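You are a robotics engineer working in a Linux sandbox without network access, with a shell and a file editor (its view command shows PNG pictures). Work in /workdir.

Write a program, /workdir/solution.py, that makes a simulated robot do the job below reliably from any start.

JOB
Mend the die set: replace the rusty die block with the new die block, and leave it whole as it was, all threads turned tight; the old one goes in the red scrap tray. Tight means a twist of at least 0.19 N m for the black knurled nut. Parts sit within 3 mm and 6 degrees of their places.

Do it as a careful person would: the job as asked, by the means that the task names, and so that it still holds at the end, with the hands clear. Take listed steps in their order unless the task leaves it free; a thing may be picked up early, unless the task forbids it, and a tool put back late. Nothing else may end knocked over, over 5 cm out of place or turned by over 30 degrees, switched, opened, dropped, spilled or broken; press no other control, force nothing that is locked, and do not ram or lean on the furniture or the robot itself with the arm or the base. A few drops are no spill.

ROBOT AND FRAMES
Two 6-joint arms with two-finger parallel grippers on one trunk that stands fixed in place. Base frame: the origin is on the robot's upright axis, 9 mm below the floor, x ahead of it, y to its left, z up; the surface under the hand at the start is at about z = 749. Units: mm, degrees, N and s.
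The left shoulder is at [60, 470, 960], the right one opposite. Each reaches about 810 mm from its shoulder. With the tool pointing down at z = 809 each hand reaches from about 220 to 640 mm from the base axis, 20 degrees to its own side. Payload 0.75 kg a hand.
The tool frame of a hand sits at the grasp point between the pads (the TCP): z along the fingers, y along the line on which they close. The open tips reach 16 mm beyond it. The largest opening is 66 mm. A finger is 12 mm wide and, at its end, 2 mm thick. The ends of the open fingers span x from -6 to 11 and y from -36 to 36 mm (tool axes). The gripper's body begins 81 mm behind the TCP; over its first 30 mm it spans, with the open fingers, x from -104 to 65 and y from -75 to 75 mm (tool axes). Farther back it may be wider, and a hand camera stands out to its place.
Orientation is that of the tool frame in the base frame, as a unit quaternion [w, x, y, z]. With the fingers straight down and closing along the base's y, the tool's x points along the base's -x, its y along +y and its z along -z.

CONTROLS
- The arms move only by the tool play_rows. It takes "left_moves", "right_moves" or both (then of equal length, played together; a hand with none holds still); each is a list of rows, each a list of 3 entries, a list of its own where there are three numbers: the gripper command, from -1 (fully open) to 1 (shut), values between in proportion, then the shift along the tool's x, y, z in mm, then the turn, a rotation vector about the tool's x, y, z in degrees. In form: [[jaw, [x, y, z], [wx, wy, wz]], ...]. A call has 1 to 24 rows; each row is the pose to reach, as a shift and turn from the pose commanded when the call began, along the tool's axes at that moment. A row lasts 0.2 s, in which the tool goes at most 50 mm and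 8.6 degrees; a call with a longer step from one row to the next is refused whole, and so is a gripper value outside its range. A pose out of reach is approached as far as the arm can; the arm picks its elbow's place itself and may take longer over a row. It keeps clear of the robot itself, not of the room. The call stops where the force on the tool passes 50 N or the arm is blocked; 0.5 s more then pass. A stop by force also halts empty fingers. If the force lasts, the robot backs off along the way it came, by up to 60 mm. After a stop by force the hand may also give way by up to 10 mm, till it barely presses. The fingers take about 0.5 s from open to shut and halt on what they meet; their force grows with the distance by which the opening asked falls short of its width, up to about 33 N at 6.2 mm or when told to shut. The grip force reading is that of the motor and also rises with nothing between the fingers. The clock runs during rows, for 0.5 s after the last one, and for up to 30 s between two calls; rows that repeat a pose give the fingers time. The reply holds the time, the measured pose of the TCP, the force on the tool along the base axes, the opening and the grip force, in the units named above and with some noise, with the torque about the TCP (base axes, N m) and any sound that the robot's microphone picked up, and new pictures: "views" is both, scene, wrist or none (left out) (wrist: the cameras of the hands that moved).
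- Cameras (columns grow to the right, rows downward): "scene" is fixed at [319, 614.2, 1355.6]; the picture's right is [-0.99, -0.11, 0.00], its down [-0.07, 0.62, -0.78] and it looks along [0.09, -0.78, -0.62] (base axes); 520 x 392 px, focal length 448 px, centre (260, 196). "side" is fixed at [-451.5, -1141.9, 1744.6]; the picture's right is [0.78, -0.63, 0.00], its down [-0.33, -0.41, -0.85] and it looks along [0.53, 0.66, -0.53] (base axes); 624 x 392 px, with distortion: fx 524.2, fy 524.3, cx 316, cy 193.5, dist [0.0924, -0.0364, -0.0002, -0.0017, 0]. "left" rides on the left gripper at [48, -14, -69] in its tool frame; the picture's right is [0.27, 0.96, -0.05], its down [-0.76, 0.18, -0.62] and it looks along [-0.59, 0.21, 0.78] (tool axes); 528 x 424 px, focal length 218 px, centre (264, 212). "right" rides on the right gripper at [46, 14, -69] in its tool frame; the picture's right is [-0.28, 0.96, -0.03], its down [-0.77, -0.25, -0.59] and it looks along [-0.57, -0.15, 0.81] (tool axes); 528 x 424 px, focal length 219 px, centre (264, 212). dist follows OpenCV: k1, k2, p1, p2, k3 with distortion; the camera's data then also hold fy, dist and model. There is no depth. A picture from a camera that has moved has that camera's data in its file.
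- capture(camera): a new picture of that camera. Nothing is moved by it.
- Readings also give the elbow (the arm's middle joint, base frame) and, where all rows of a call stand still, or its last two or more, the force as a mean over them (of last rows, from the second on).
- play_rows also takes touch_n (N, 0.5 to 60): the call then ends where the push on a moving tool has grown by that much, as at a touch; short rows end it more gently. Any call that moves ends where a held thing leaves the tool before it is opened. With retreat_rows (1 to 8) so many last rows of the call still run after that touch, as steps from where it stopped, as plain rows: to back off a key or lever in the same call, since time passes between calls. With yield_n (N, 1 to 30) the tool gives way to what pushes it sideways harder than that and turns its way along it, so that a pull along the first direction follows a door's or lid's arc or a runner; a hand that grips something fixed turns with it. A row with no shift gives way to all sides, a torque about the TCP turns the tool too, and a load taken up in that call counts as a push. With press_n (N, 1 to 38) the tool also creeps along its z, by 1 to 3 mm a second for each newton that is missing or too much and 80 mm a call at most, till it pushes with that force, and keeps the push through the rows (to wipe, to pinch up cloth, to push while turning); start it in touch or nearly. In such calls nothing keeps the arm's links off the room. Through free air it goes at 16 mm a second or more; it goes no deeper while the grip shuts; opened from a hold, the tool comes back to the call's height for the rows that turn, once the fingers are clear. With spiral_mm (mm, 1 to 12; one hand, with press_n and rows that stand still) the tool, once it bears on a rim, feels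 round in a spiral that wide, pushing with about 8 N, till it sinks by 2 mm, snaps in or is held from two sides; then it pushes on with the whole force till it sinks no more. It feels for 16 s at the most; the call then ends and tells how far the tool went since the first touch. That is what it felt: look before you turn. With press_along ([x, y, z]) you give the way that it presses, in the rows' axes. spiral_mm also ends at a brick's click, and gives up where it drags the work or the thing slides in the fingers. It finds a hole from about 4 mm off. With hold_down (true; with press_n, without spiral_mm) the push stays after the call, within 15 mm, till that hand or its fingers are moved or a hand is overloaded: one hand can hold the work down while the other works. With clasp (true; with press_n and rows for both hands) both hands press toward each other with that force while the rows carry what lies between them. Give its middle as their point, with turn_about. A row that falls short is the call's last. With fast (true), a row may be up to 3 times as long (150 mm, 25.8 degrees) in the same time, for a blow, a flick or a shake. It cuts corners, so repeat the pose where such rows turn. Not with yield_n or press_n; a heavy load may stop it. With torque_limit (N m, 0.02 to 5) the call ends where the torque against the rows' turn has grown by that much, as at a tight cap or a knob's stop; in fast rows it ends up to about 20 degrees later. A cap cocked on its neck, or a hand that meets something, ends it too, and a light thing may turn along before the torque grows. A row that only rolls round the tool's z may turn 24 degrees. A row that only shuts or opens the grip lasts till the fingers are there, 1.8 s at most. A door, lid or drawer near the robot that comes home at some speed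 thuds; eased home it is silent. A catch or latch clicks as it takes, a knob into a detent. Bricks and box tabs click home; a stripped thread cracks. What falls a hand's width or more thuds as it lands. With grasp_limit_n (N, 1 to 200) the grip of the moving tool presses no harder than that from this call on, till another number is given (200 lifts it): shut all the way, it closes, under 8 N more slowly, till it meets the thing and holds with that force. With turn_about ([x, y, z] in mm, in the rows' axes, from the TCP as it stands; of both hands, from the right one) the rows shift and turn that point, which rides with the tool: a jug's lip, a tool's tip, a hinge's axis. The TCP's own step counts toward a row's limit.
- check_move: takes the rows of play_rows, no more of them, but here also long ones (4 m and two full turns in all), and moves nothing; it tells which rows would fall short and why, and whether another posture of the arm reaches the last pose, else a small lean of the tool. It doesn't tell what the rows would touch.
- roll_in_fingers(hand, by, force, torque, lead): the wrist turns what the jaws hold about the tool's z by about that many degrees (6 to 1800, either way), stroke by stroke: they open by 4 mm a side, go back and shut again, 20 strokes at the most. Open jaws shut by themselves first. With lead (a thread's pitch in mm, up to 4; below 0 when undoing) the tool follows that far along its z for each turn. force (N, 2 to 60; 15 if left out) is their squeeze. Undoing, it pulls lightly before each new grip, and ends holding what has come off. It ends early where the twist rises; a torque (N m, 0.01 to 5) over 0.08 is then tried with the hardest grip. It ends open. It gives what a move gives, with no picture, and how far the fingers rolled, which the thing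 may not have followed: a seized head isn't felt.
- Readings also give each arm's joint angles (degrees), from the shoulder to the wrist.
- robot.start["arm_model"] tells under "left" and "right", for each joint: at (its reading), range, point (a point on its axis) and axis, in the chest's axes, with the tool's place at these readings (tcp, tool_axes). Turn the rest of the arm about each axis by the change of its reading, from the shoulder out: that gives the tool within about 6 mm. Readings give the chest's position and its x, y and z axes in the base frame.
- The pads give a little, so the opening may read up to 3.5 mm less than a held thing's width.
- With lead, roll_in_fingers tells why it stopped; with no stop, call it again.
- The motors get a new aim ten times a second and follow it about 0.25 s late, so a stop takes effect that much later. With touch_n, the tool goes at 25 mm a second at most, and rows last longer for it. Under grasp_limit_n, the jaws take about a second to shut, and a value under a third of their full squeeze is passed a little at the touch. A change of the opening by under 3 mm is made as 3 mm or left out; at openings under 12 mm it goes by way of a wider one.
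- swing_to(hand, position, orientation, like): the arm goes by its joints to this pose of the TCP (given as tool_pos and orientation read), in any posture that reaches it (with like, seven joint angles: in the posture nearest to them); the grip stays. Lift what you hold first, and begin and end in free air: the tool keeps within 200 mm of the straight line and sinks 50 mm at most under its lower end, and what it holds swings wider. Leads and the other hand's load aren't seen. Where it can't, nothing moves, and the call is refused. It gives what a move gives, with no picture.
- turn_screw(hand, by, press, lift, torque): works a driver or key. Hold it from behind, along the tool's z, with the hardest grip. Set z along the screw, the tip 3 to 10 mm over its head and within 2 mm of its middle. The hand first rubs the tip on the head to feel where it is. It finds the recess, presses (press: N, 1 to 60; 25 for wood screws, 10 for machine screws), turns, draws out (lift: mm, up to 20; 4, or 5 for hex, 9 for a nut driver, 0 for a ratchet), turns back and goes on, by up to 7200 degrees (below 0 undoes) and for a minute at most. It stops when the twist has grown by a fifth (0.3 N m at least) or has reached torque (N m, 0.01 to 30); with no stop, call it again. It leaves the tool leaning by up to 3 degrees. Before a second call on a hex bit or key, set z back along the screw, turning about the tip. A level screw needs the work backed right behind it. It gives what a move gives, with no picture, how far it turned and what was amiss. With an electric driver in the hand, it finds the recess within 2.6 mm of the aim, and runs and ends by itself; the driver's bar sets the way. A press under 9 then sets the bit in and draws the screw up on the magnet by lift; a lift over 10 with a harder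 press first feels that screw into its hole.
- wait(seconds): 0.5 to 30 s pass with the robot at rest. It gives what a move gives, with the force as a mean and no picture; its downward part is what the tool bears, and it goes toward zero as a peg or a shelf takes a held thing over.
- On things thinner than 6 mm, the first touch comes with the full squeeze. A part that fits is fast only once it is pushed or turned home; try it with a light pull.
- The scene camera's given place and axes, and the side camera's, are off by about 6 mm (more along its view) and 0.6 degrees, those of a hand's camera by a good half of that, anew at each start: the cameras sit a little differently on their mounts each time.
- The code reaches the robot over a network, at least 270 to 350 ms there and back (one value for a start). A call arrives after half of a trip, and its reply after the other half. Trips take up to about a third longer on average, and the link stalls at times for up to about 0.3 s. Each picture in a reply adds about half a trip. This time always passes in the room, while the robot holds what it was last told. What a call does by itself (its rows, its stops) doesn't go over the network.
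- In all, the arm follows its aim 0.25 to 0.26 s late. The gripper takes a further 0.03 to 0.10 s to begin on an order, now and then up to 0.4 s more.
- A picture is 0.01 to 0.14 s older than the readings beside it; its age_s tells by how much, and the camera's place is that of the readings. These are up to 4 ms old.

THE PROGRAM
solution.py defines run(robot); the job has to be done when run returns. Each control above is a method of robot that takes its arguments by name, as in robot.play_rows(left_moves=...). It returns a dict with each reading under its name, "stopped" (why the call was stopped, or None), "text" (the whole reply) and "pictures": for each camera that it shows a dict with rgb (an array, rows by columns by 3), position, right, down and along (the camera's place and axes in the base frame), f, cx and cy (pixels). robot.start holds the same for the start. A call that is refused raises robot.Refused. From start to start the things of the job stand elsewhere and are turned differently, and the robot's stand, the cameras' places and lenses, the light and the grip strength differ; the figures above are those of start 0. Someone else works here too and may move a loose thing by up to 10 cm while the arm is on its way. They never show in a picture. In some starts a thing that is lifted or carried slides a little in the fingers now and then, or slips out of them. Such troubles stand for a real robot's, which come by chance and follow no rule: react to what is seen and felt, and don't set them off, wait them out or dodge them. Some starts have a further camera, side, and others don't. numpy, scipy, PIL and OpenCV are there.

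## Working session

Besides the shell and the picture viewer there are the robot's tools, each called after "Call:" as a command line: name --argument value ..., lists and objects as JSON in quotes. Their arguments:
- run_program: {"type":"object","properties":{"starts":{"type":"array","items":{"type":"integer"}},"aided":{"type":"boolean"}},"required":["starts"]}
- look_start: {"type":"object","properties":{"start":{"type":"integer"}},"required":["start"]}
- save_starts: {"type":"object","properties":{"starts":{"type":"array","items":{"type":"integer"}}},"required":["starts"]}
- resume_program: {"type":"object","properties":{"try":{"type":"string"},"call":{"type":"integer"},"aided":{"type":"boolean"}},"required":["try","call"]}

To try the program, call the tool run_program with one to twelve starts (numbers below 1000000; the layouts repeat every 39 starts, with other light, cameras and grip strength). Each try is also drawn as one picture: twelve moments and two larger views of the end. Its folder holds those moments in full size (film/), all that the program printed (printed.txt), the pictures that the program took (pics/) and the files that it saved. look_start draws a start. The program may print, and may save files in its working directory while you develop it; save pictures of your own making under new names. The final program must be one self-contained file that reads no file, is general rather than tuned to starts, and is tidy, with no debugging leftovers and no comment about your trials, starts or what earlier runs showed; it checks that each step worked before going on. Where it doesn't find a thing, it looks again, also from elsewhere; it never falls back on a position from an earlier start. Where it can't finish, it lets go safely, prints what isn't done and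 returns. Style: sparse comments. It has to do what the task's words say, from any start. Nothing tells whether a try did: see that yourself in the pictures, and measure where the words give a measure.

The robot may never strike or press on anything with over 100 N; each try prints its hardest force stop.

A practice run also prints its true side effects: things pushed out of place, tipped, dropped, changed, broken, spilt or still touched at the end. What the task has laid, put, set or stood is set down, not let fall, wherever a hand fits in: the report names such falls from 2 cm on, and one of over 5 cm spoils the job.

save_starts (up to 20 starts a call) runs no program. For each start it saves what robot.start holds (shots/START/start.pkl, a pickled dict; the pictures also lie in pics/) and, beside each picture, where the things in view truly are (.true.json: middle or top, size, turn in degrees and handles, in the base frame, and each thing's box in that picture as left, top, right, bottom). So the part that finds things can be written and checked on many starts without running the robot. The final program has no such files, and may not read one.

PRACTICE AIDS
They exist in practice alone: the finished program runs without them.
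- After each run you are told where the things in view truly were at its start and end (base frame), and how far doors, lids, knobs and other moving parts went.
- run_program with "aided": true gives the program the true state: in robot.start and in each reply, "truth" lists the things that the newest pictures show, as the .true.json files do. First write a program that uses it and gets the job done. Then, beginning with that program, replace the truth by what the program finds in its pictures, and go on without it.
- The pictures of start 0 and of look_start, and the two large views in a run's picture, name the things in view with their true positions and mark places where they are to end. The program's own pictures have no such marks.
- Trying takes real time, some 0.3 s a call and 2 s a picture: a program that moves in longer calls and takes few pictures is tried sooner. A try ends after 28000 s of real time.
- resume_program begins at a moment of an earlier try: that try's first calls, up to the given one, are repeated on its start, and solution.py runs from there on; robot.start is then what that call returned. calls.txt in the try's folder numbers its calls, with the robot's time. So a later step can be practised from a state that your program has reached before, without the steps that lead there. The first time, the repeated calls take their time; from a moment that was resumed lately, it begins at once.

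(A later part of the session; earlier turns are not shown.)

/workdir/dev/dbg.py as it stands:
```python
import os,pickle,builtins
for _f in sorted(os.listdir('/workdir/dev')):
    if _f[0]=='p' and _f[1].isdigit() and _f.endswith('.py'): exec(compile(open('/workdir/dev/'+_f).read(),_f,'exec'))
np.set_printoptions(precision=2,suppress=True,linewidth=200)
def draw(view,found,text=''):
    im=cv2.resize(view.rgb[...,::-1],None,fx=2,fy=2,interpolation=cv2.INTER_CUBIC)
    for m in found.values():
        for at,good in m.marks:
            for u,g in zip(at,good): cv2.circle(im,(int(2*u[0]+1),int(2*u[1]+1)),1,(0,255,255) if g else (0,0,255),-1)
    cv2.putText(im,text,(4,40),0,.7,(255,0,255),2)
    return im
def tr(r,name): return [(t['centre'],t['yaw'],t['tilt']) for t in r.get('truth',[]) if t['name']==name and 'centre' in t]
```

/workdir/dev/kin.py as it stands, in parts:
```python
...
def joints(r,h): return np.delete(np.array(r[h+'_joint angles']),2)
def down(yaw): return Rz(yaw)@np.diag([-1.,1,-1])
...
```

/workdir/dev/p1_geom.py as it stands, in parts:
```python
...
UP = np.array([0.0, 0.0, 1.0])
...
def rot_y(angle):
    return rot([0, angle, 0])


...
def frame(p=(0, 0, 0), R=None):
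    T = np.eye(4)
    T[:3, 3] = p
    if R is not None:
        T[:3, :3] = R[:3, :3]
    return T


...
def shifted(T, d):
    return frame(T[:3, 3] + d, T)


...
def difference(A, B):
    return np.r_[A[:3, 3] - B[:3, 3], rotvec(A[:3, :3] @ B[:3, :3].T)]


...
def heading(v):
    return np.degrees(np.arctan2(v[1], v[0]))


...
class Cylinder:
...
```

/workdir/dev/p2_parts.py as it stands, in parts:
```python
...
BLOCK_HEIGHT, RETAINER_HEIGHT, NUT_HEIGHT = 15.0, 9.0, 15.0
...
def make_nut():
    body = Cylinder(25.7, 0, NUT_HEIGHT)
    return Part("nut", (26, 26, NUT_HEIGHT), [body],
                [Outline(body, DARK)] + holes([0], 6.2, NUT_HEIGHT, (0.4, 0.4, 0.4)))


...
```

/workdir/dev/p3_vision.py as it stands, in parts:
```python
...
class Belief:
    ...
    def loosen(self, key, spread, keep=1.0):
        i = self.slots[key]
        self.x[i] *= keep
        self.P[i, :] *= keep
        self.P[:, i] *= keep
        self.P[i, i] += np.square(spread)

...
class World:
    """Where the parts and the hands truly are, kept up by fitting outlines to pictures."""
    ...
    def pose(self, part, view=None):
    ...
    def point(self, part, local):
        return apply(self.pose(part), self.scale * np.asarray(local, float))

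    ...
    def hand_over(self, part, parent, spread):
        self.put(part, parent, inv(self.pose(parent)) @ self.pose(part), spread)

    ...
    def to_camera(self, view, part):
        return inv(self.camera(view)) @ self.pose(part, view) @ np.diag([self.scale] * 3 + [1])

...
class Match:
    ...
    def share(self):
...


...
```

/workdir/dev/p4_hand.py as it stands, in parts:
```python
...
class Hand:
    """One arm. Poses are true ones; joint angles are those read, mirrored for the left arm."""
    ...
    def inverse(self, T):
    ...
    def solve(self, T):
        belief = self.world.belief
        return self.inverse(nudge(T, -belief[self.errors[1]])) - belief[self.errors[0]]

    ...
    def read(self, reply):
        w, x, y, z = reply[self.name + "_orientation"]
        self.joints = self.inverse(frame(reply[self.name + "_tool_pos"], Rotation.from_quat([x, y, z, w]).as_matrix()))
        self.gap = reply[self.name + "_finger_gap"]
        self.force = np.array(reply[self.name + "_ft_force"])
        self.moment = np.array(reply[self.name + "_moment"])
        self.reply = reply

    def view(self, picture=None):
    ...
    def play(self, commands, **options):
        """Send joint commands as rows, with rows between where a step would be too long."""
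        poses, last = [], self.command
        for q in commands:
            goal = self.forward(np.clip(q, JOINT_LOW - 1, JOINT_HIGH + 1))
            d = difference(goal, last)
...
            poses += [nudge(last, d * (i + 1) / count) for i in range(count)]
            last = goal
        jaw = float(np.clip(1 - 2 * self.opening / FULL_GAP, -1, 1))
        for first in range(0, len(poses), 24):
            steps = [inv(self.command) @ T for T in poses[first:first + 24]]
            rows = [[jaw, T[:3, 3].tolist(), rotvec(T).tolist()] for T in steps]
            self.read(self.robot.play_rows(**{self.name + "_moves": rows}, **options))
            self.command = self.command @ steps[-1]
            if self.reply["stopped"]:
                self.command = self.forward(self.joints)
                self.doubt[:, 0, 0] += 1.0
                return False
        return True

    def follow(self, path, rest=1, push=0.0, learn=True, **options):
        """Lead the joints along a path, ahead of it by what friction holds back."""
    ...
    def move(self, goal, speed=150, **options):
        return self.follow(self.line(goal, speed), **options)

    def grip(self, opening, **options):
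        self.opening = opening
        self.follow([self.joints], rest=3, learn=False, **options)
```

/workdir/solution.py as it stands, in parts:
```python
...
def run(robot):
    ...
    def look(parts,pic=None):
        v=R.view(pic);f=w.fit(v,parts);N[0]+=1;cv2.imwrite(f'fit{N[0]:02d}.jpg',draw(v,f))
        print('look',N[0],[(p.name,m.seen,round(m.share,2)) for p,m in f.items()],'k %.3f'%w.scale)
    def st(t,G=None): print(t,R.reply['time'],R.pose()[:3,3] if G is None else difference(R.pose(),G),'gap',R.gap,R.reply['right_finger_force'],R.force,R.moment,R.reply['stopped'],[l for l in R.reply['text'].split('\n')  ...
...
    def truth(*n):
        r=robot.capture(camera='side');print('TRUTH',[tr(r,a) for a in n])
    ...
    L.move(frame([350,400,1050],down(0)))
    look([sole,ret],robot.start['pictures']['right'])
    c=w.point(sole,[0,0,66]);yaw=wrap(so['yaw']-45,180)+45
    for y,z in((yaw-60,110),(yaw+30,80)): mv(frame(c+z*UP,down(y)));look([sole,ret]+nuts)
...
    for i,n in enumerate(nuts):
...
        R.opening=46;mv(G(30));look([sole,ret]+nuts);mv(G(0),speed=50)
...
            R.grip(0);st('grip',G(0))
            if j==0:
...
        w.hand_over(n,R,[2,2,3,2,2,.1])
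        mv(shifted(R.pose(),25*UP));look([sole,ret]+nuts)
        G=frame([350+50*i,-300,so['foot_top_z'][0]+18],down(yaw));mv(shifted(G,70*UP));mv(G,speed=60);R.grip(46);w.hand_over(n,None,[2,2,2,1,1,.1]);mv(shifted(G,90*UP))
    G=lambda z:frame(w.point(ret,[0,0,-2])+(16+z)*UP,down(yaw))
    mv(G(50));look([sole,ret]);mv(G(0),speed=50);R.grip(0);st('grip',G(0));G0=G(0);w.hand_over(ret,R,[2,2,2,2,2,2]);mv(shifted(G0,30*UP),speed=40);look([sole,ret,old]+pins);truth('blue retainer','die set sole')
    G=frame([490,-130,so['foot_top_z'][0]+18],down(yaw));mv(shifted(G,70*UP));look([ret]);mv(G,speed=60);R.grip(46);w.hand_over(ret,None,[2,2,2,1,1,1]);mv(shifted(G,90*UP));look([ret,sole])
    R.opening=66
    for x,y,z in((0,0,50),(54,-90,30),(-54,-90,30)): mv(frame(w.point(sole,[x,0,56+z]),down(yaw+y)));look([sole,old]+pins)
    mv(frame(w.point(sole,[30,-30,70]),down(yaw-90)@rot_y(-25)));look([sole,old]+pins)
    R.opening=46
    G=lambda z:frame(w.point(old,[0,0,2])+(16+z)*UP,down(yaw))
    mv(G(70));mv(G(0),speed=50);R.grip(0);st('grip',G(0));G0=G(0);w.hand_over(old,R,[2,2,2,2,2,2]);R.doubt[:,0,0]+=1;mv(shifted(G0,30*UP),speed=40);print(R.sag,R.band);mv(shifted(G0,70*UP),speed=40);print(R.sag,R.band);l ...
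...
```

View /workdir/runs/007_start13/fit06.jpg

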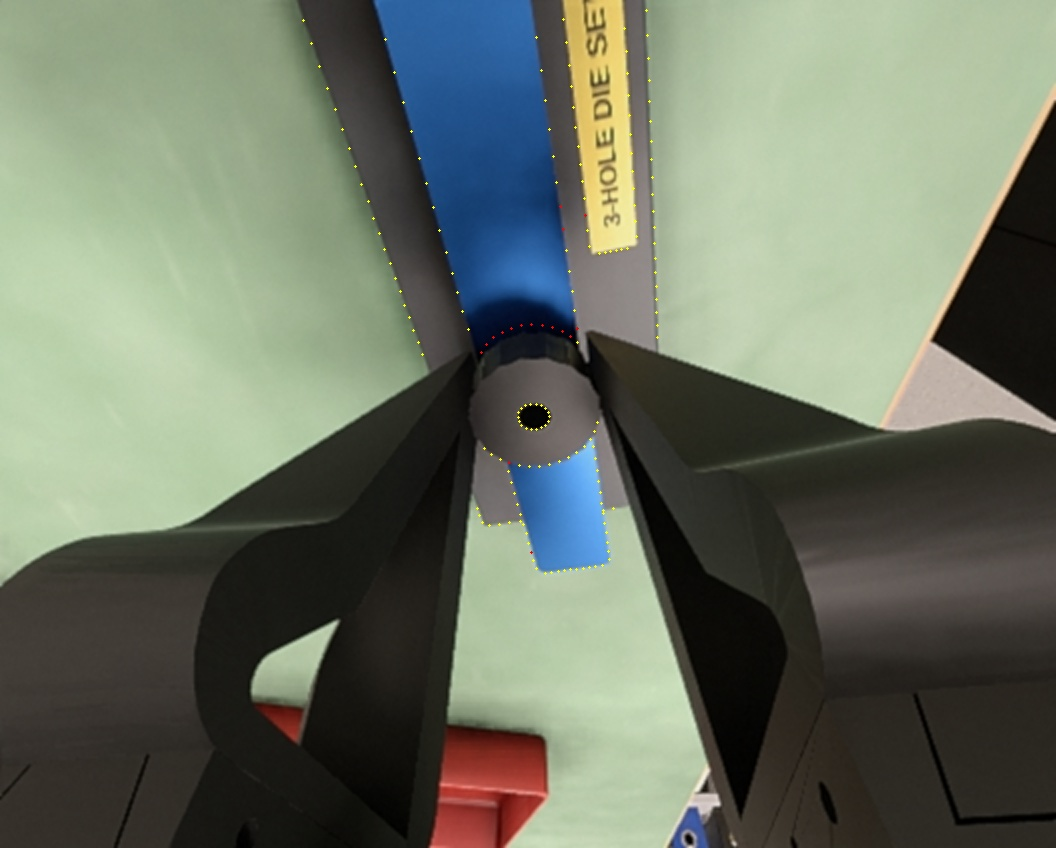

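```bash
cd /workdir
python3 - <<'E'
s=open('dev/p4_hand.py').read()
s=s.replace("""            count = int(max(norm(d[:3]) / 48, norm(d[3:]) / 8.3)) + 1
""","""            only_rolls = norm(d[:3]) < 1e-3 and norm(goal[:3, 2] - last[:3, 2]) < 1e-5
            count = int(max(norm(d[:3]) / 48, norm(d[3:]) / (23 if only_rolls else 8.3))) + 1
""")
open('dev/p4_hand.py','w').write(s)
s=open('dev/p3_vision.py').read()
s=s.replace("return self.good / max(self.seen, 8)","return float(self.good / max(self.seen, 8))")
open('dev/p3_vision.py','w').write(s)
s=open('solution.py').read()
a=s.index("    for i,n in enumerate(nuts):");b=s.index("        w.hand_over(n,R,")
s=s[:a]+'''    def roll(to,step=20,**k):
        q=R.joints.copy();n=int(abs(to-q[5])/step)+1
        base=q-R.sag
        R.play([base+np.eye(6)[5]*(to-q[5])*i/n for i in range(n+1)],**k)
    for i,n in enumerate(nuts):
        G=lambda z:frame(w.point(n,[0,0,4])+(16+z)*UP,down(heading(w.point(n,[0,0,0])-R.shoulder)-150))
        R.opening=46;mv(G(30));look([sole,ret]+nuts);mv(G(0),speed=50)
        for j in range(5):
            R.grip(0);st('grip',G(0))
            if j==0:
                for k in range(3): roll(R.joints[5]-6,3);print(R.joints[5]-R.inverse(R.command)[5],R.moment,tr(R.reply,'black knurled nut'),tr(R.reply,'die set sole'))
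            roll(-150);st('roll',G(0));print(tr(R.reply,'black knurled nut'),tr(R.reply,'die set sole'))
            z=R.pose()[2,3];R.move(shifted(R.pose(),5*UP),learn=False);dz=R.pose()[2,3]-z;print('lift',dz,R.force,tr(R.reply,'black knurled nut'))
            if dz>3.2:break
            R.grip(40);roll(150);look([sole,ret]+nuts);mv(G(1+j))
'''+s[b:]
s=s.replace("    def mv(G,**k): R.move(G,**k);st('move',G)","    def mv(G,**k): R.move(G,**k);print('   mv',difference(R.pose(),G),R.reply['stopped'] or '')")
s=s.replace(",w.belief[R.errors[0]],w.belief[R.errors[1]],len(R.mount_fits))",")")
open('solution.py','w').write(s)
E
echo 'print("\n"*3000)' > /dev/null; cat >> solution.py <<'E'
    print(('.'*60+'\n')*0)
E
```

```text
(no output)
```

Call:
run_program --starts '[13]' --aided true

```text
start 13: the program ran to its end; ended at 249 s after 126 calls; force stops 0; side effects: ds nut1 was turned back after it was tightened; picture: runs/008_start13/film.png
truly, at the start (base frame, mm): die set sole middle [372.0, -103.0, 769.0], turned -81.0 degrees; new die block middle [505.0, -433.0, 760.0], turned -17.0 degrees; punch pin middle [388.0, -204.0, 767.0], turned -81.0 degrees; blue retainer middle [372.0, -103.0, 786.0], turned -81.0 degrees; black knurled nut middle [363.0, -52.0, 797.0], turned -81.0 degrees; black knurled nut middle [380.0, -154.0, 798.0], turned -37.0 degrees; rusty die block middle [372.0, -103.0, 759.0], turned -81.0 degrees; red scrap tray top [505.0, 260.0, 746.0], turned -107.0 degrees; die set leaflet middle [704.0, -121.0, 875.0], turned -89.0 degrees; red scrap tray middle [505.0, 260.0, 759.0], turned -107.0 degrees; spares board middle [454.0, -465.0, 752.0], turned -88.0 degrees
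truly, at the end (base frame, mm): die set sole middle [494.0, -126.0, 769.0], turned -82.0 degrees; new die block middle [505.0, -433.0, 760.0], turned -17.0 degrees; punch pin middle [479.0, -25.0, 767.0], turned -66.0 degrees; punch pin middle [494.0, -126.0, 767.0], turned -101.0 degrees; punch pin middle [509.0, -228.0, 767.0], turned -43.0 degrees; blue retainer middle [494.0, -126.0, 786.0], turned -82.0 degrees; black knurled nut middle [486.0, -76.0, 801.0], turned -40.0 degrees; black knurled nut middle [393.0, -297.0, 749.0], turned -71.0 degrees; rusty die block middle [494.0, -127.0, 759.0], turned -82.0 degrees; red scrap tray top [505.0, 260.0, 746.0], turned -107.0 degrees; die set leaflet middle [704.0, -121.0, 875.0], turned -89.0 degrees; red scrap tray middle [505.0, 260.0, 759.0], turned -107.0 degrees; spares board middle [454.0, -465.0, 752.0], turned -88.0 degrees
mv [-0.68 -0.93 -1.08 -0.09  0.17 -0.01] 
look 16 [('sole', 132, 0.14), ('retainer', 139, 0.17), ('nut', 69, 0.0), ('nut', 49, 0.94)] k 0.946
   mv [ 0.42  1.32  1.3   0.65 -0.2   0.09] 
   mv [ 0.47  1.76  2.77  0.47 -0.1  -0.08] 
   mv [ 0.19  0.61  0.7   0.06  0.02 -0.36] 
   mv [ 0.73 -2.86 -1.83 -0.47 -0.21 -0.25] 
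look 17 [('sole', 163, 0.14), ('retainer', 136, 0.17)] k 0.947
   mv [ 1.46 -0.78 -1.23 -0.59 -0.38  0.13] 
grip 212.0 [ 0.07 -0.36 -1.62 -0.75 -0.4   0.29] gap 20.5 32.6 [-6.5 -5.8  0.4] [ 0.26 -0.18  0.03] None []
   mv [ -4.39  -6.   -24.18  -2.21   1.65   0.55] 
look 18 [('sole', 72, 0.21), ('retainer', 126, 0.49), ('old', 21, 0.1), ('punch pin', 9, 0.22), ('punch pin', 0, 0.0), ('punch pin', 0, 0.0)] k 0.947
TRUTH [[([363.0, -112.0, 793.0], -78.0, 5)], [([363.0, -112.0, 769.0], -78.0, 0)]]
   mv [ -4.91  -5.72 -17.52  -1.55   2.09  -0.04] 
look 19 [('retainer', 128, 0.44)] k 0.947
   mv [ 8.01  4.63 34.24  1.37 -1.94 -1.14] 
   mv [ 1.22  0.35  0.32  0.07 -0.39 -0.01] 
look 20 [('retainer', 147, 0.71), ('sole', 69, 0.0)] k 0.947
   mv [ 1.82  0.73  1.57  0.46 -0.8   0.22] 
look 21 [('sole', 172, 0.0), ('old', 116, 0.0), ('punch pin', 25, 0.0), ('punch pin', 25, 0.0), ('punch pin', 0, 0.0)] k 0.947
   mv [ 1.05  1.5   2.22  0.27 -0.55  0.38] 
look 22 [('sole', 179, 0.0), ('old', 127, 0.0), ('punch pin', 0, 0.0), ('punch pin', 25, 0.0), ('punch pin', 24, 0.0)] k 0.947
   mv [ 0.69 -0.26 -1.25 -0.26 -0.04 -0.08] 
look 23 [('sole', 188, 0.0), ('old', 147, 0.0), ('punch pin', 25, 0.0), ('punch pin', 18, 0.0), ('punch pin', 14, 0.0)] k 0.947
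   mv [ 0.6   1.19  3.74  0.43 -0.39  0.35] 
look 24 [('sole', 171, 0.0), ('old', 131, 0.0), ('punch pin', 6, 0.0), ('punch pin', 25, 0.0), ('punch pin', 10, 0.0)] k 0.947
   mv [ 0.38 -0.1  -1.81  0.08 -0.13  0.1 ] 
   mv [-0.35 -1.   -1.51 -0.2   0.07  0.01] 
grip 243.9 [ 0.45 -0.88 -1.49 -0.18 -0.09  0.1 ] gap 0.0 23.5 [ 1.8  0.4 -1.9] [ 0.21 -0.12 -0.01] None []
   mv [ 1.02 -0.08  1.43 -0.18 -0.08  0.11] 
[-0.05  0.55 -0.37 -0.17  0.44  0.11] [0.12 1.23 0.53 0.1  0.3  0.12]
   mv [-0.4  -0.54 -0.93 -0.11  0.18 -0.16] 
[-0.05  0.6  -0.35 -0.11  0.48  0.11] [0.12 1.24 0.53 0.1  0.3  0.12]
look 25 [('sole', 109, 0.0), ('old', 48, 0.0), ('punch pin', 0, 0.0), ('punch pin', 0, 0.0), ('punch pin', 0, 0.0)] k 0.947
TRUTH [[([494.0, -127.0, 759.0], -82.0, 0)], [([494.0, -126.0, 769.0], -82.0, 0)], [([479.0, -25.0, 767.0], -66.0, 0), ([494.0, -126.0, 767.0], -101.0, 0), ([509.0, -228.0, 767.0], -43.0, 0)]]
```

```bash
cd /workdir; grep -v "^   mv" runs/008_start13/printed.txt | sed -n 4,62p | sed 's/None \[\]//; s/\.0\b//g' | cut -c1-170
```

```text
look 4 [('sole', 126, 0.82), ('retainer', 112, 0.96), ('nut', 69, 0.65), ('nut', 69, 0.67)] k 0.949
grip 21.9 [ 0.27  0.87  1.34  0.21 -0.16  0.21] gap 23 32.8 [-2.9 -2.9  0.9] [ 0.12 -0.15  0.03] 
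1.0547198646793845 [ 0.27  0.22 -0.16] [([364, -52, 797], -76, 0), ([380, -154, 798], -37, 0)] [([372, -103, 769], -81, 0)]
0.4241327022613177 [ 0.11 -0.4  -0.08] [([364, -52, 797], -70, 0), ([380, -154, 798], -37, 0)] [([372, -103, 769], -81, 0)]
0.5664259593634995 [ 0.3  -0.42 -0.04] [([364, -52, 797], -65, 0), ([380, -154, 798], -37, 0)] [([372, -103, 769], -81, 0)]
roll 31.1 [  0.79   0.06   1.94   0.24   0.01 -61.25] gap 23 33.1 [ 1.   1.2 -0.2] [-0.07 -0.09  0.  ] 
[([364, -52, 798], -142, 0), ([380, -154, 798], -37, 0)] [([372, -103, 769], -81, 0)]
lift 0.1951561752636053 [ -0.8   1.8 -10.8] [([362, -53, 798], -142, 0), ([379, -154, 798], -36, 0)]
look 5 [('sole', 102, 0.82), ('retainer', 95, 0.73), ('nut', 69, 0.45), ('nut', 69, 0.72)] k 0.947
grip 41.5 [-0.26 -0.05 -0.49 -0.02  0.23 -0.13] gap 23 32 [-3.9 -3.3  1. ] [ 0.19 -0.49 -0.01] 
roll 45.5 [  0.56  -0.65   0.21  -0.15   0.17 -62.09] gap 23 33.1 [2.9 4.  0.7] [-0.11  0.3   0.03] 
[([361, -54, 799], 156, 0), ([379, -155, 798], -36, 0)] [([370, -104, 769], -80, 0)]
lift 0.24768982607838552 [ -3.7  -3.  -13.9] [([359, -56, 799], 156, 0), ([378, -156, 798], -35, 0)]
look 6 [('sole', 105, 0.36), ('retainer', 80, 0.26), ('nut', 69, 0.19), ('nut', 53, 0.81)] k 0.947
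grip 56 [-1.03 -0.13  0.94 -0.11 -0.03 -0.01] gap 23 33 [-2.2 -3.6 -0.2] [ 0.09 -0.01 -0.01] 
roll 60.2 [ -0.02  -0.82   1.56  -0.05  -0.22 -61.43] gap 23 32.4 [-1.  -2.1 -0.3] [ 0.3   0.24 -0.02] 
[([358, -55, 800], 95, 0), ([378, -155, 798], -35, 0)] [([369, -105, 769], -79, 0)]
lift 0.04433147393137915 [ -4.   -5.7 -11.6] [([356, -57, 800], 95, 0), ([378, -157, 798], -34, 0)]
look 7 [('sole', 111, 0.11), ('retainer', 86, 0.12), ('nut', 69, 0.07), ('nut', 55, 0.71)] k 0.947
grip 70.6 [-2.2   0.19  2.2   0.04  0.34  0.04] gap 22.6 32.7 [-1.  -1.  -0.6] [0.1  0.17 0.05] 
roll 74.7 [ -0.49   0.01   3.44   0.04   0.12 -61.83] gap 22.6 32.8 [1.4 1.4 1.4] [-0.44  0.24 -0.04] 
[([356, -55, 800], 31, 0), ([378, -155, 798], -34, 0)] [([367, -105, 769], -78, 0)]
lift -0.12445105235724441 [ -6.3  -6.7 -15.9] [([353, -58, 800], 31, 0), ([377, -157, 798], -33, 0)]
look 8 [('sole', 113, 0.1), ('retainer', 82, 0.09), ('nut', 69, 0.09), ('nut', 53, 0.55)] k 0.947
grip 85.1 [-2.09  0.98  3.24  0.06  0.16  0.02] gap 22.4 33.1 [-0.8  3.1 -0.6] [ 0.12 -0.2   0.02] 
roll 89.1 [ -0.93   2.11   4.25   0.49   0.18 -61.41] gap 22.4 32.7 [ 1.2  3.3 -0.5] [-0.27  0.15  0.  ] 
[([355, -53, 801], -37, 0), ([378, -153, 798], -33, 0)] [([366, -103, 769], -77, 0)]
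lift 0.04566596413189927 [-6.  -6.1 -8.9] [([352, -55, 801], -37, 0), ([377, -154, 798], -32, 0)]
look 9 [('sole', 119, 0.15), ('retainer', 94, 0.06), ('nut', 69, 0.17), ('nut', 55, 0.16)] k 0.947
look 10 [('sole', 108, 0.12), ('retainer', 124, 0.13), ('nut', 69, 0.09), ('nut', 69, 0.71)] k 0.944
look 11 [('sole', 108, 0.16), ('retainer', 69, 0.17), ('nut', 69, 0), ('nut', 69, 0.74)] k 0.944
grip 124.6 [ 0.62  0.99 -1.08  0.14 -0.25  0.06] gap 23 33.3 [-0.5  0.8 -0.3] [ 0.01 -0.1  -0.03] 
0.41296982800599835 [ 0.18 -0.21 -0.05] [([351, -55, 801], -37, 0), ([377, -154, 798], -26, 0)] [([364, -104, 769], -76, 0)]
0.5598772742078779 [ 0.13 -0.22 -0.01] [([351, -55, 801], -37, 0), ([377, -154, 798], -21, 0)] [([364, -104, 769], -76, 0)]
0.408042399038294 [ 0.14 -0.17  0.01] [([351, -55, 801], -37, 0), ([377, -154, 798], -15, 0)] [([364, -104, 769], -76, 0)]
roll 133.6 [  1.82   0.38  -0.08   0.42  -0.1  -61.4 ] gap 23 32.5 [ 0.6 -0.2  1.6] [-0.17  0.52 -0.03] 
[([352, -54, 801], -37, 0), ([377, -154, 799], -93, 0)] [([364, -104, 769], -75, 0)]
lift -0.027134014227726766 [  1.1   2.6 -13.7] [([351, -55, 801], -37, 0), ([376, -154, 799], -93, 0)]
look 12 [('sole', 84, 0.11), ('retainer', 65, 0.25), ('nut', 69, 0), ('nut', 69, 0.8)] k 0.945
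grip 143.9 [0.9  0.48 0.39 0.05 0.07 0.15] gap 23 33 [1.  1.7 0.2] [-0.1   0.42  0.02] 
roll 148.1 [  1.31   0.06   1.19   0.06   0.13 -61.4 ] gap 23 33.3 [0.9 0.  2.5] [0.09 0.22 0.02] 
[([351, -55, 801], -37, 0), ([376, -154, 800], -153, 0)] [([364, -105, 769], -76, 0)]
lift -0.11134763886332166 [ -1.5  -0.8 -14. ] [([351, -55, 801], -38, 0), ([375, -155, 800], -153, 0)]
look 13 [('sole', 89, 0.11), ('retainer', 65, 0.17), ('nut', 69, 0), ('nut', 69, 0.64)] k 0.946
grip 158.6 [ 0.35  0.09  1.92  0.32  0.17 -0.06] gap 23 33.1 [-0.3  2.   0.2] [ 0.03 -0.04  0.02] 
roll 162.7 [  0.75  -0.34   2.31   0.14   0.48 -62.16] gap 23 33.1 [-3.5 -2.6 -0.8] [ 0.04 -0.04  0.01] 
[([351, -55, 801], -38, 0), ([375, -155, 801], 146, 0)] [([363, -105, 769], -76, 0)]
lift 0.21393875378862504 [  0.8   2.7 -13.8] [([350, -56, 801], -38, 0), ([374, -156, 801], 146, 0)]
look 14 [('sole', 91, 0.11), ('retainer', 62, 0.27), ('nut', 69, 0), ('nut', 69, 0.17)] k 0.945
grip 173.2 [ 0.45  0.61  2.88 -0.03  0.02 -0.35] gap 23 33.1 [-0.7 -1.1  0.5] [ 0.23  0.12 -0.01] 
roll 177.2 [  1.6   -1.21   3.4   -0.19  -0.11 -61.6 ] gap 23 32.6 [-4.5 -3.9  0.4] [-0.49  0.03  0.05] 
[([350, -56, 801], -38, 0), ([374, -156, 801], 85, 0)] [([362, -106, 769], -76, 0)]
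lift 0.1928487004931867 [ -1.8   0.3 -11.1] [([350, -57, 801], -38, 0), ([373, -157, 801], 85, 0)]
look 15 [('sole', 91, 0.1), ('retainer', 64, 0.25), ('nut', 69, 0), ('nut', 69, 0.14)] k 0.945
grip 187.6 [-0.22  0.58  3.84  0.04 -0.03  0.1 ] gap 23 32.7 [ 2.3  4.2 -0.2] [-0.15  0.18  0.03] 
roll 191.7 [  3.71  -1.18   4.59   0.38  -0.45 -61.68] gap 23 33.1 [-0.7 -2.6  0.2] [ 0.21 -0.28  0.04] 
[([351, -57, 801], -37, 0), ([376, -156, 802], 23, 1)] [([364, -107, 769], -76, 0)]
lift 4.555186966484257 [-0.4 -0.7 -7.3] [([351, -57, 801], -37, 0), ([376, -157, 807], 23, 1)]
look 16 [('sole', 132, 0.14), ('retainer', 139, 0.17), ('nut', 69, 0), ('nut', 49, 0.94)] k 0.946
```

```bash
cd /workdir
python3 - <<'E'
s=open('dev/p4_hand.py').read()
s=s.replace('''    def grip(self, opening''','''    def settle(self, goal, tolerance=0.4, height=0.8, tries=6):
        """Bring the fingertips to where they are at the goal, using the joints that stick least."""
        tip = frame(TIP_Z * UP)
        for attempt in range(tries + 1):
            miss = difference(goal @ tip, self.pose() @ tip)
            if norm(miss[:2]) < tolerance and abs(miss[2]) < height and abs(miss[5]) < tolerance:
                return True
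            if attempt == tries:
                return False
            if norm(miss[:3]) > 4 or norm(miss[3:5]) > 1.2:
                self.move(goal, 60)
                continue
            here = self.pose() @ tip
            J = np.stack([difference(self.pose(self.joints + 0.01 * e) @ tip, here) / 0.01 for e in np.eye(6)], 1)
            rows, columns = ([0, 1, 2, 5], [1, 3, 4, 5]) if abs(miss[2]) > height else ([0, 1, 5], [3, 4, 5])
            q = self.joints.copy()
            q[columns] += np.linalg.solve(J[np.ix_(rows, columns)], miss[rows])
            self.follow([q])

    def roll(self, angle, step=22, push=0.0, **options):
        """Turn the last joint alone to this angle."""
        start = self.joints - self.sag + push
        turn = angle - self.joints[5]
        count = int(abs(turn) / step) + 1
        return self.play([start + np.eye(6)[5] * turn * i / count for i in range(count + 1)], **options)

    def bearing(self, mm):
        """Joint offsets with which the shoulder would lower a free hand by so much (raise, below 0)."""
        lever = norm(self.pose()[:2, 3] - self.shoulder[:2])
        return np.eye(6)[1] * (np.degrees(mm / lever) + np.sign(mm) * self.band[1])

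    def grip(self, opening''')
open('dev/p4_hand.py','w').write(s)
s=open('dev/p2_parts.py').read()
s=s.replace("body = Cylinder(25.7, 0, NUT_HEIGHT)","body = Cylinder(25.7, 3, NUT_HEIGHT)")
open('dev/p2_parts.py','w').write(s)
s=open('solution.py').read()
a=s.index("    def roll(to");b=s.index("        w.hand_over(n,R,")
s=s[:a]+'''    def se(G,**k): t=R.reply['time'];ok=R.settle(G,**k);print('   settle',ok,round(R.reply['time']-t,1),difference(R.pose(),G))
    for i,n in enumerate(nuts):
        G=lambda z:frame(w.point(n,[0,0,4])+(16+z)*UP,down(heading(w.point(n,[0,0,0])-R.shoulder)-150))
        R.opening=46;mv(G(30));look([sole,ret]+nuts);mv(G(0),speed=50);se(G(0))
        for j in range(8):
            R.grip(0)
            R.roll(-150);print(tr(R.reply,'black knurled nut'),tr(R.reply,'die set sole'))
            z=R.pose()[2,3];R.follow([R.joints],push=R.bearing(-4),learn=False);dz=R.pose()[2,3]-z;print('lift',dz,R.force)
            if dz>2:break
            n.origin[2,3]+=.83;w.belief.loosen(n,[0,0,.3,0,0,0])
            R.grip(40);R.roll(150);look([sole,ret]+nuts);se(G(0))
'''+s[b:]
s=s.replace("v=R.view(pic);","w.belief.loosen(sole,[1.5,1.5,0,0,0,.7]);v=R.view(pic);pickle.dump((v.rgb,v.f,{(p.name,i):w.to_camera(v,p) for i,p in enumerate(w.parts)}),open(f'v{N[0]+1:02d}.pkl','wb'));")
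s=s.replace("    print(('.'*60+'\\n')*0)\n","""    G=frame([440,-100,so['foot_top_z'][0]+18],down(yaw));mv(shifted(G,70*UP));mv(G,speed=60);R.grip(46);w.hand_over(old,None,[2,2,2,1,1,1]);R.doubt[:,0,0]+=1;mv(shifted(G,90*UP));look([old,sole]+pins)
    R.opening=66
    for x,y,z in((0,0,50),(54,-90,30),(-54,-90,30)): mv(frame(w.point(sole,[x,0,56+z]),down(yaw+y)));look([sole,old]+pins)
    mv(frame(w.point(sole,[54,-30,60]),down(yaw-90)@rot_y(-25)));look([sole,old]+pins)
    G=lambda z:frame(w.point(pins[2],[0,0,3])+(16+z)*UP,down(yaw))@frame([-3,0,0])
    R.opening=36;mv(G(70));look([old,sole]+pins);mv(G(0),speed=50);se(G(0));R.grip(0);st('grip',G(0));G0=G(0);w.hand_over(pins[2],R,[1,1,1,2,2,.1]);mv(shifted(G0,30*UP),speed=40);look([old]+pins);truth('punch pin','rusty die block')
""").replace("frame([490,-130,","frame([490,-150,")
open('solution.py','w').write(s)
s=open('dev/dbg.py').read()
s+='''
if 'runs' in os.getcwd():
    _log=open('log.txt','w',buffering=1)
    def print(*a,**k): builtins.print(*a,**k,file=_log)
'''
open('dev/dbg.py','w').write(s)
E
```

```text
(no output)
```

Call:
run_program --starts '[13]' --aided true

```text
start 13: the program ran to its end; ended at 355 s after 200 calls; force stops 0; side effects: ds pin3 is still touched; picture: runs/009_start13/film.png
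truly, at the start (base frame, mm): die set sole middle [372.0, -103.0, 769.0], turned -81.0 degrees; new die block middle [505.0, -433.0, 760.0], turned -17.0 degrees; punch pin middle [388.0, -204.0, 767.0], turned -81.0 degrees; blue retainer middle [372.0, -103.0, 786.0], turned -81.0 degrees; black knurled nut middle [363.0, -52.0, 797.0], turned -81.0 degrees; black knurled nut middle [380.0, -154.0, 798.0], turned -37.0 degrees; rusty die block middle [372.0, -103.0, 759.0], turned -81.0 degrees; red scrap tray top [505.0, 260.0, 746.0], turned -107.0 degrees; die set leaflet middle [704.0, -121.0, 875.0], turned -89.0 degrees; red scrap tray middle [505.0, 260.0, 759.0], turned -107.0 degrees; spares board middle [454.0, -465.0, 752.0], turned -88.0 degrees
truly, at the end (base frame, mm): die set sole middle [372.0, -103.0, 769.0], turned -81.0 degrees; new die block middle [505.0, -433.0, 760.0], turned -17.0 degrees; punch pin middle [423.0, -2.0, 757.0], turned -87.0 degrees; punch pin middle [440.0, -103.0, 757.0], turned -80.0 degrees; punch pin middle [457.0, -203.0, 787.0], turned -81.0 degrees; blue retainer middle [489.0, -150.0, 746.0], turned -81.0 degrees; black knurled nut middle [345.0, -299.0, 749.0], turned 114.0 degrees; black knurled nut middle [396.0, -299.0, 749.0], turned -131.0 degrees; rusty die block middle [440.0, -103.0, 749.0], turned -81.0 degrees; red scrap tray top [505.0, 260.0, 746.0], turned -107.0 degrees; die set leaflet middle [704.0, -121.0, 875.0], turned -89.0 degrees; spares board middle [454.0, -465.0, 752.0], turned -88.0 degrees; red scrap tray middle [505.0, 260.0, 759.0], turned -107.0 degrees
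```

```bash
cd /workdir; grep -v "^   mv" runs/009_start13/log.txt | sed 's/None \[\]//; s/\.0\b//g' | cut -c1-150 | awk '!/^look/ || NR>45'
```

```text
   settle False 7.4 [-0.03 -0.33  1.25 -0.39  0.14  0.08]
[([363, -52, 798], -142, 0), ([380, -154, 798], -37, 0)] [([372, -103, 769], -81, 0)]
lift -0.00024935765702593926 [11.2 12.9 -4. ]
   settle False 8 [ 0.65  0.09 -0.43 -0.39  0.1   0.07]
[([364, -52, 799], 157, 0), ([380, -153, 798], -37, 0)] [([372, -103, 769], -81, 0)]
lift 0.10021752415570973 [ 2.   4.8 -7.6]
   settle True 4.4 [ 0.42  0.24  0.33 -0.59  0.15  0.1 ]
[([364, -52, 800], 97, 0), ([380, -153, 798], -37, 0)] [([372, -103, 769], -81, 0)]
lift 0.10024508418678124 [ 1.3  2.9 -6.8]
   settle False 8 [ 0.23  0.64  1.17 -0.22 -0.07 -0.31]
[([364, -52, 800], 37, 0), ([380, -153, 798], -37, 0)] [([372, -103, 769], -81, 0)]
lift -0.009439122062303795 [ 9.1 12.2 -6.4]
   settle True 1.9 [ 0.17  0.02 -0.67 -0.07 -0.05  0.15]
[([364, -52, 801], -24, 0), ([380, -153, 798], -37, 0)] [([372, -103, 769], -81, 0)]
lift 0.08469806554546722 [10.  13.3 -6.9]
   settle True 3.1 [-0.05 -0.11 -0.56  0.01  0.02 -0.16]
[([364, -52, 802], -84, 0), ([380, -153, 798], -37, 0)] [([372, -103, 769], -81, 0)]
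lift 0.07613122252314497 [ 6.6  8.6 -8.7]
   settle True 6.8 [ 0.27 -0.19 -0.44  0.19  0.48 -0.01]
[([364, -52, 802], -142, 1), ([380, -153, 798], -37, 0)] [([372, -103, 769], -81, 0)]
lift 5.3335338314007 [ 7.7  9.2 -4.7]
   settle True 7.4 [-0.35 -0.26 -0.51  0.22 -0.17  0.2 ]
[([345, -299, 749], 114, 0), ([380, -153, 799], -98, 0)] [([372, -103, 769], -81, 0)]
lift 0.07773889583802429 [ 5.7  5.2 -8.6]
   settle True 3.1 [-0.3  -0.26  0.03  0.27  0.01  0.01]
[([345, -299, 749], 114, 0), ([380, -153, 800], -158, 0)] [([372, -103, 769], -81, 0)]
lift -4.4613576960728096e-05 [ 8.5  8.3 -7.1]
   settle True 6.8 [-0.05 -0.26  0.57  0.28 -0.16 -0.05]
[([345, -299, 749], 114, 0), ([380, -153, 801], 141, 0)] [([372, -103, 769], -81, 0)]
lift 0.07730590536903037 [ 3.   3.4 -7.8]
   settle True 5.5 [ 0.28  0.34  0.14  0.02  0.29 -0.09]
[([345, -299, 749], 114, 0), ([380, -153, 801], 80, 0)] [([372, -103, 769], -81, 0)]
lift 0.09170645288600099 [  2.7   2.3 -10.9]
look 16 [('sole', 88, 0.73), ('retainer', 65, 0.95), ('nut', 67, 1), ('nut', 67, 0.81)] k 0.948
   settle True 4.3 [ 0.16  0.29  0.62  0.05  0.6  -0.2 ]
[([345, -299, 749], 114, 0), ([381, -153, 802], 19, 1)] [([372, -103, 769], -81, 0)]
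lift 0.9831129502551903 [ 8.5  7.5 -6.4]
look 17 [('sole', 89, 0.73), ('retainer', 65, 0.94), ('nut', 67, 0.96), ('nut', 67, 0.88)] k 0.948
   settle False 8 [-0.04  0.38 -0.2   0.36  0.98  0.07]
[([345, -299, 749], 114, 0), ([380, -153, 802], -40, 1)] [([372, -103, 769], -81, 0)]
lift 2.983138123320373 [ 1.3  0.7 -6.1]
look 18 [('sole', 127, 0.8), ('retainer', 133, 0.82), ('nut', 54, 0.83), ('nut', 47, 1)] k 0.945
look 19 [('sole', 156, 1), ('retainer', 136, 0.92)] k 0.946
grip 285.5 [ 0.28 -1.25 -1.06 -0.29 -0.35 -0.01] gap 19.9 32.9 [ 4.7  4.3 -0.2] [-0.04  0.22 -0.01] 
look 20 [('sole', 102, 0.99), ('retainer', 129, 0.71), ('old', 0, 0), ('punch pin', 0, 0), ('punch pin', 0, 0), ('punch pin', 0, 0)] k 0.946
TRUTH [[([372, -103, 815], -81, 0)], [([372, -103, 769], -81, 0)]]
look 21 [('retainer', 130, 0.32)] k 0.946
look 22 [('retainer', 147, 0.81), ('sole', 71, 0.82)] k 0.947
look 23 [('sole', 173, 0.99), ('old', 113, 0.77), ('punch pin', 25, 0.96), ('punch pin', 25, 0.52), ('punch pin', 0, 0)] k 0.948
look 24 [('sole', 177, 1), ('old', 124, 0.83), ('punch pin', 0, 0), ('punch pin', 25, 0.76), ('punch pin', 18, 1)] k 0.948
look 25 [('sole', 188, 0.99), ('old', 146, 0.82), ('punch pin', 25, 0.96), ('punch pin', 16, 0.75), ('punch pin', 18, 1)] k 0.949
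look 26 [('sole', 170, 0.74), ('old', 126, 0.71), ('punch pin', 0, 0), ('punch pin', 25, 0.96), ('punch pin', 0, 0)] k 0.949
grip 317.9 [-0.01 -0.29 -0.42 -0.11 -0.06 -0.22] gap 20.7 33.2 [-5.  -4.2 -0.2] [ 0.09 -0.33 -0.01] 
[-0.01  1.44 -0.22 -0.12 -0.01  0.07] [0.12 1.14 0.54 0.15 0.19 0.19]
[-0.01  1.56 -0.3  -0.05  0.28  0.07] [0.12 1.14 0.54 0.15 0.19 0.19]
look 27 [('sole', 107, 0.99), ('old', 126, 0.71), ('punch pin', 25, 0.88), ('punch pin', 25, 0.88), ('punch pin', 0, 0)] k 0.948
TRUTH [[([371, -103, 828], -81, 1)], [([372, -103, 769], -81, 0)], [([355, -2, 835], -81, 1), ([371, -103, 836], -81, 1), ([388, -204, 836], -81, 1)]]
look 28 [('old', 142, 0.7), ('sole', 145, 0.63), ('punch pin', 25, 0.88), ('punch pin', 25, 0.96), ('punch pin', 0, 0)] k 0.949
look 29 [('sole', 177, 0.96), ('old', 125, 0.82), ('punch pin', 25, 0.84), ('punch pin', 25, 1), ('punch pin', 0, 0)] k 0.950
look 30 [('sole', 177, 1), ('old', 99, 0.78), ('punch pin', 0, 0), ('punch pin', 25, 1), ('punch pin', 25, 1)] k 0.950
look 31 [('sole', 191, 0.99), ('old', 97, 0.76), ('punch pin', 25, 1), ('punch pin', 25, 1), ('punch pin', 0, 0)] k 0.950
look 32 [('sole', 159, 0.8), ('old', 94, 0.54), ('punch pin', 0, 0), ('punch pin', 25, 1), ('punch pin', 25, 0.96)] k 0.949
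look 33 [('old', 197, 0.7), ('sole', 112, 0.83), ('punch pin', 25, 0.84), ('punch pin', 25, 0.88), ('punch pin', 25, 0.96)] k 0.950
   settle True 0 [-0.09  0.38  0.14 -0.03  0.03  0.15]
grip 351.9 [-0.19  0.58  0.14 -0.03  0.03  0.15] gap 10.8 33.3 [0.1 0.6 2.2] [-0.15 -0.02  0.08] 
look 34 [('old', 138, 0.67), ('punch pin', 16, 1), ('punch pin', 20, 0.15), ('punch pin', 12, 0.92)] k 0.949
TRUTH [[([423, -2, 757], -87, 0), ([440, -103, 757], -80, 0), ([457, -203, 787], -81, 1)], [([440, -103, 749], -81, 0)]]
```

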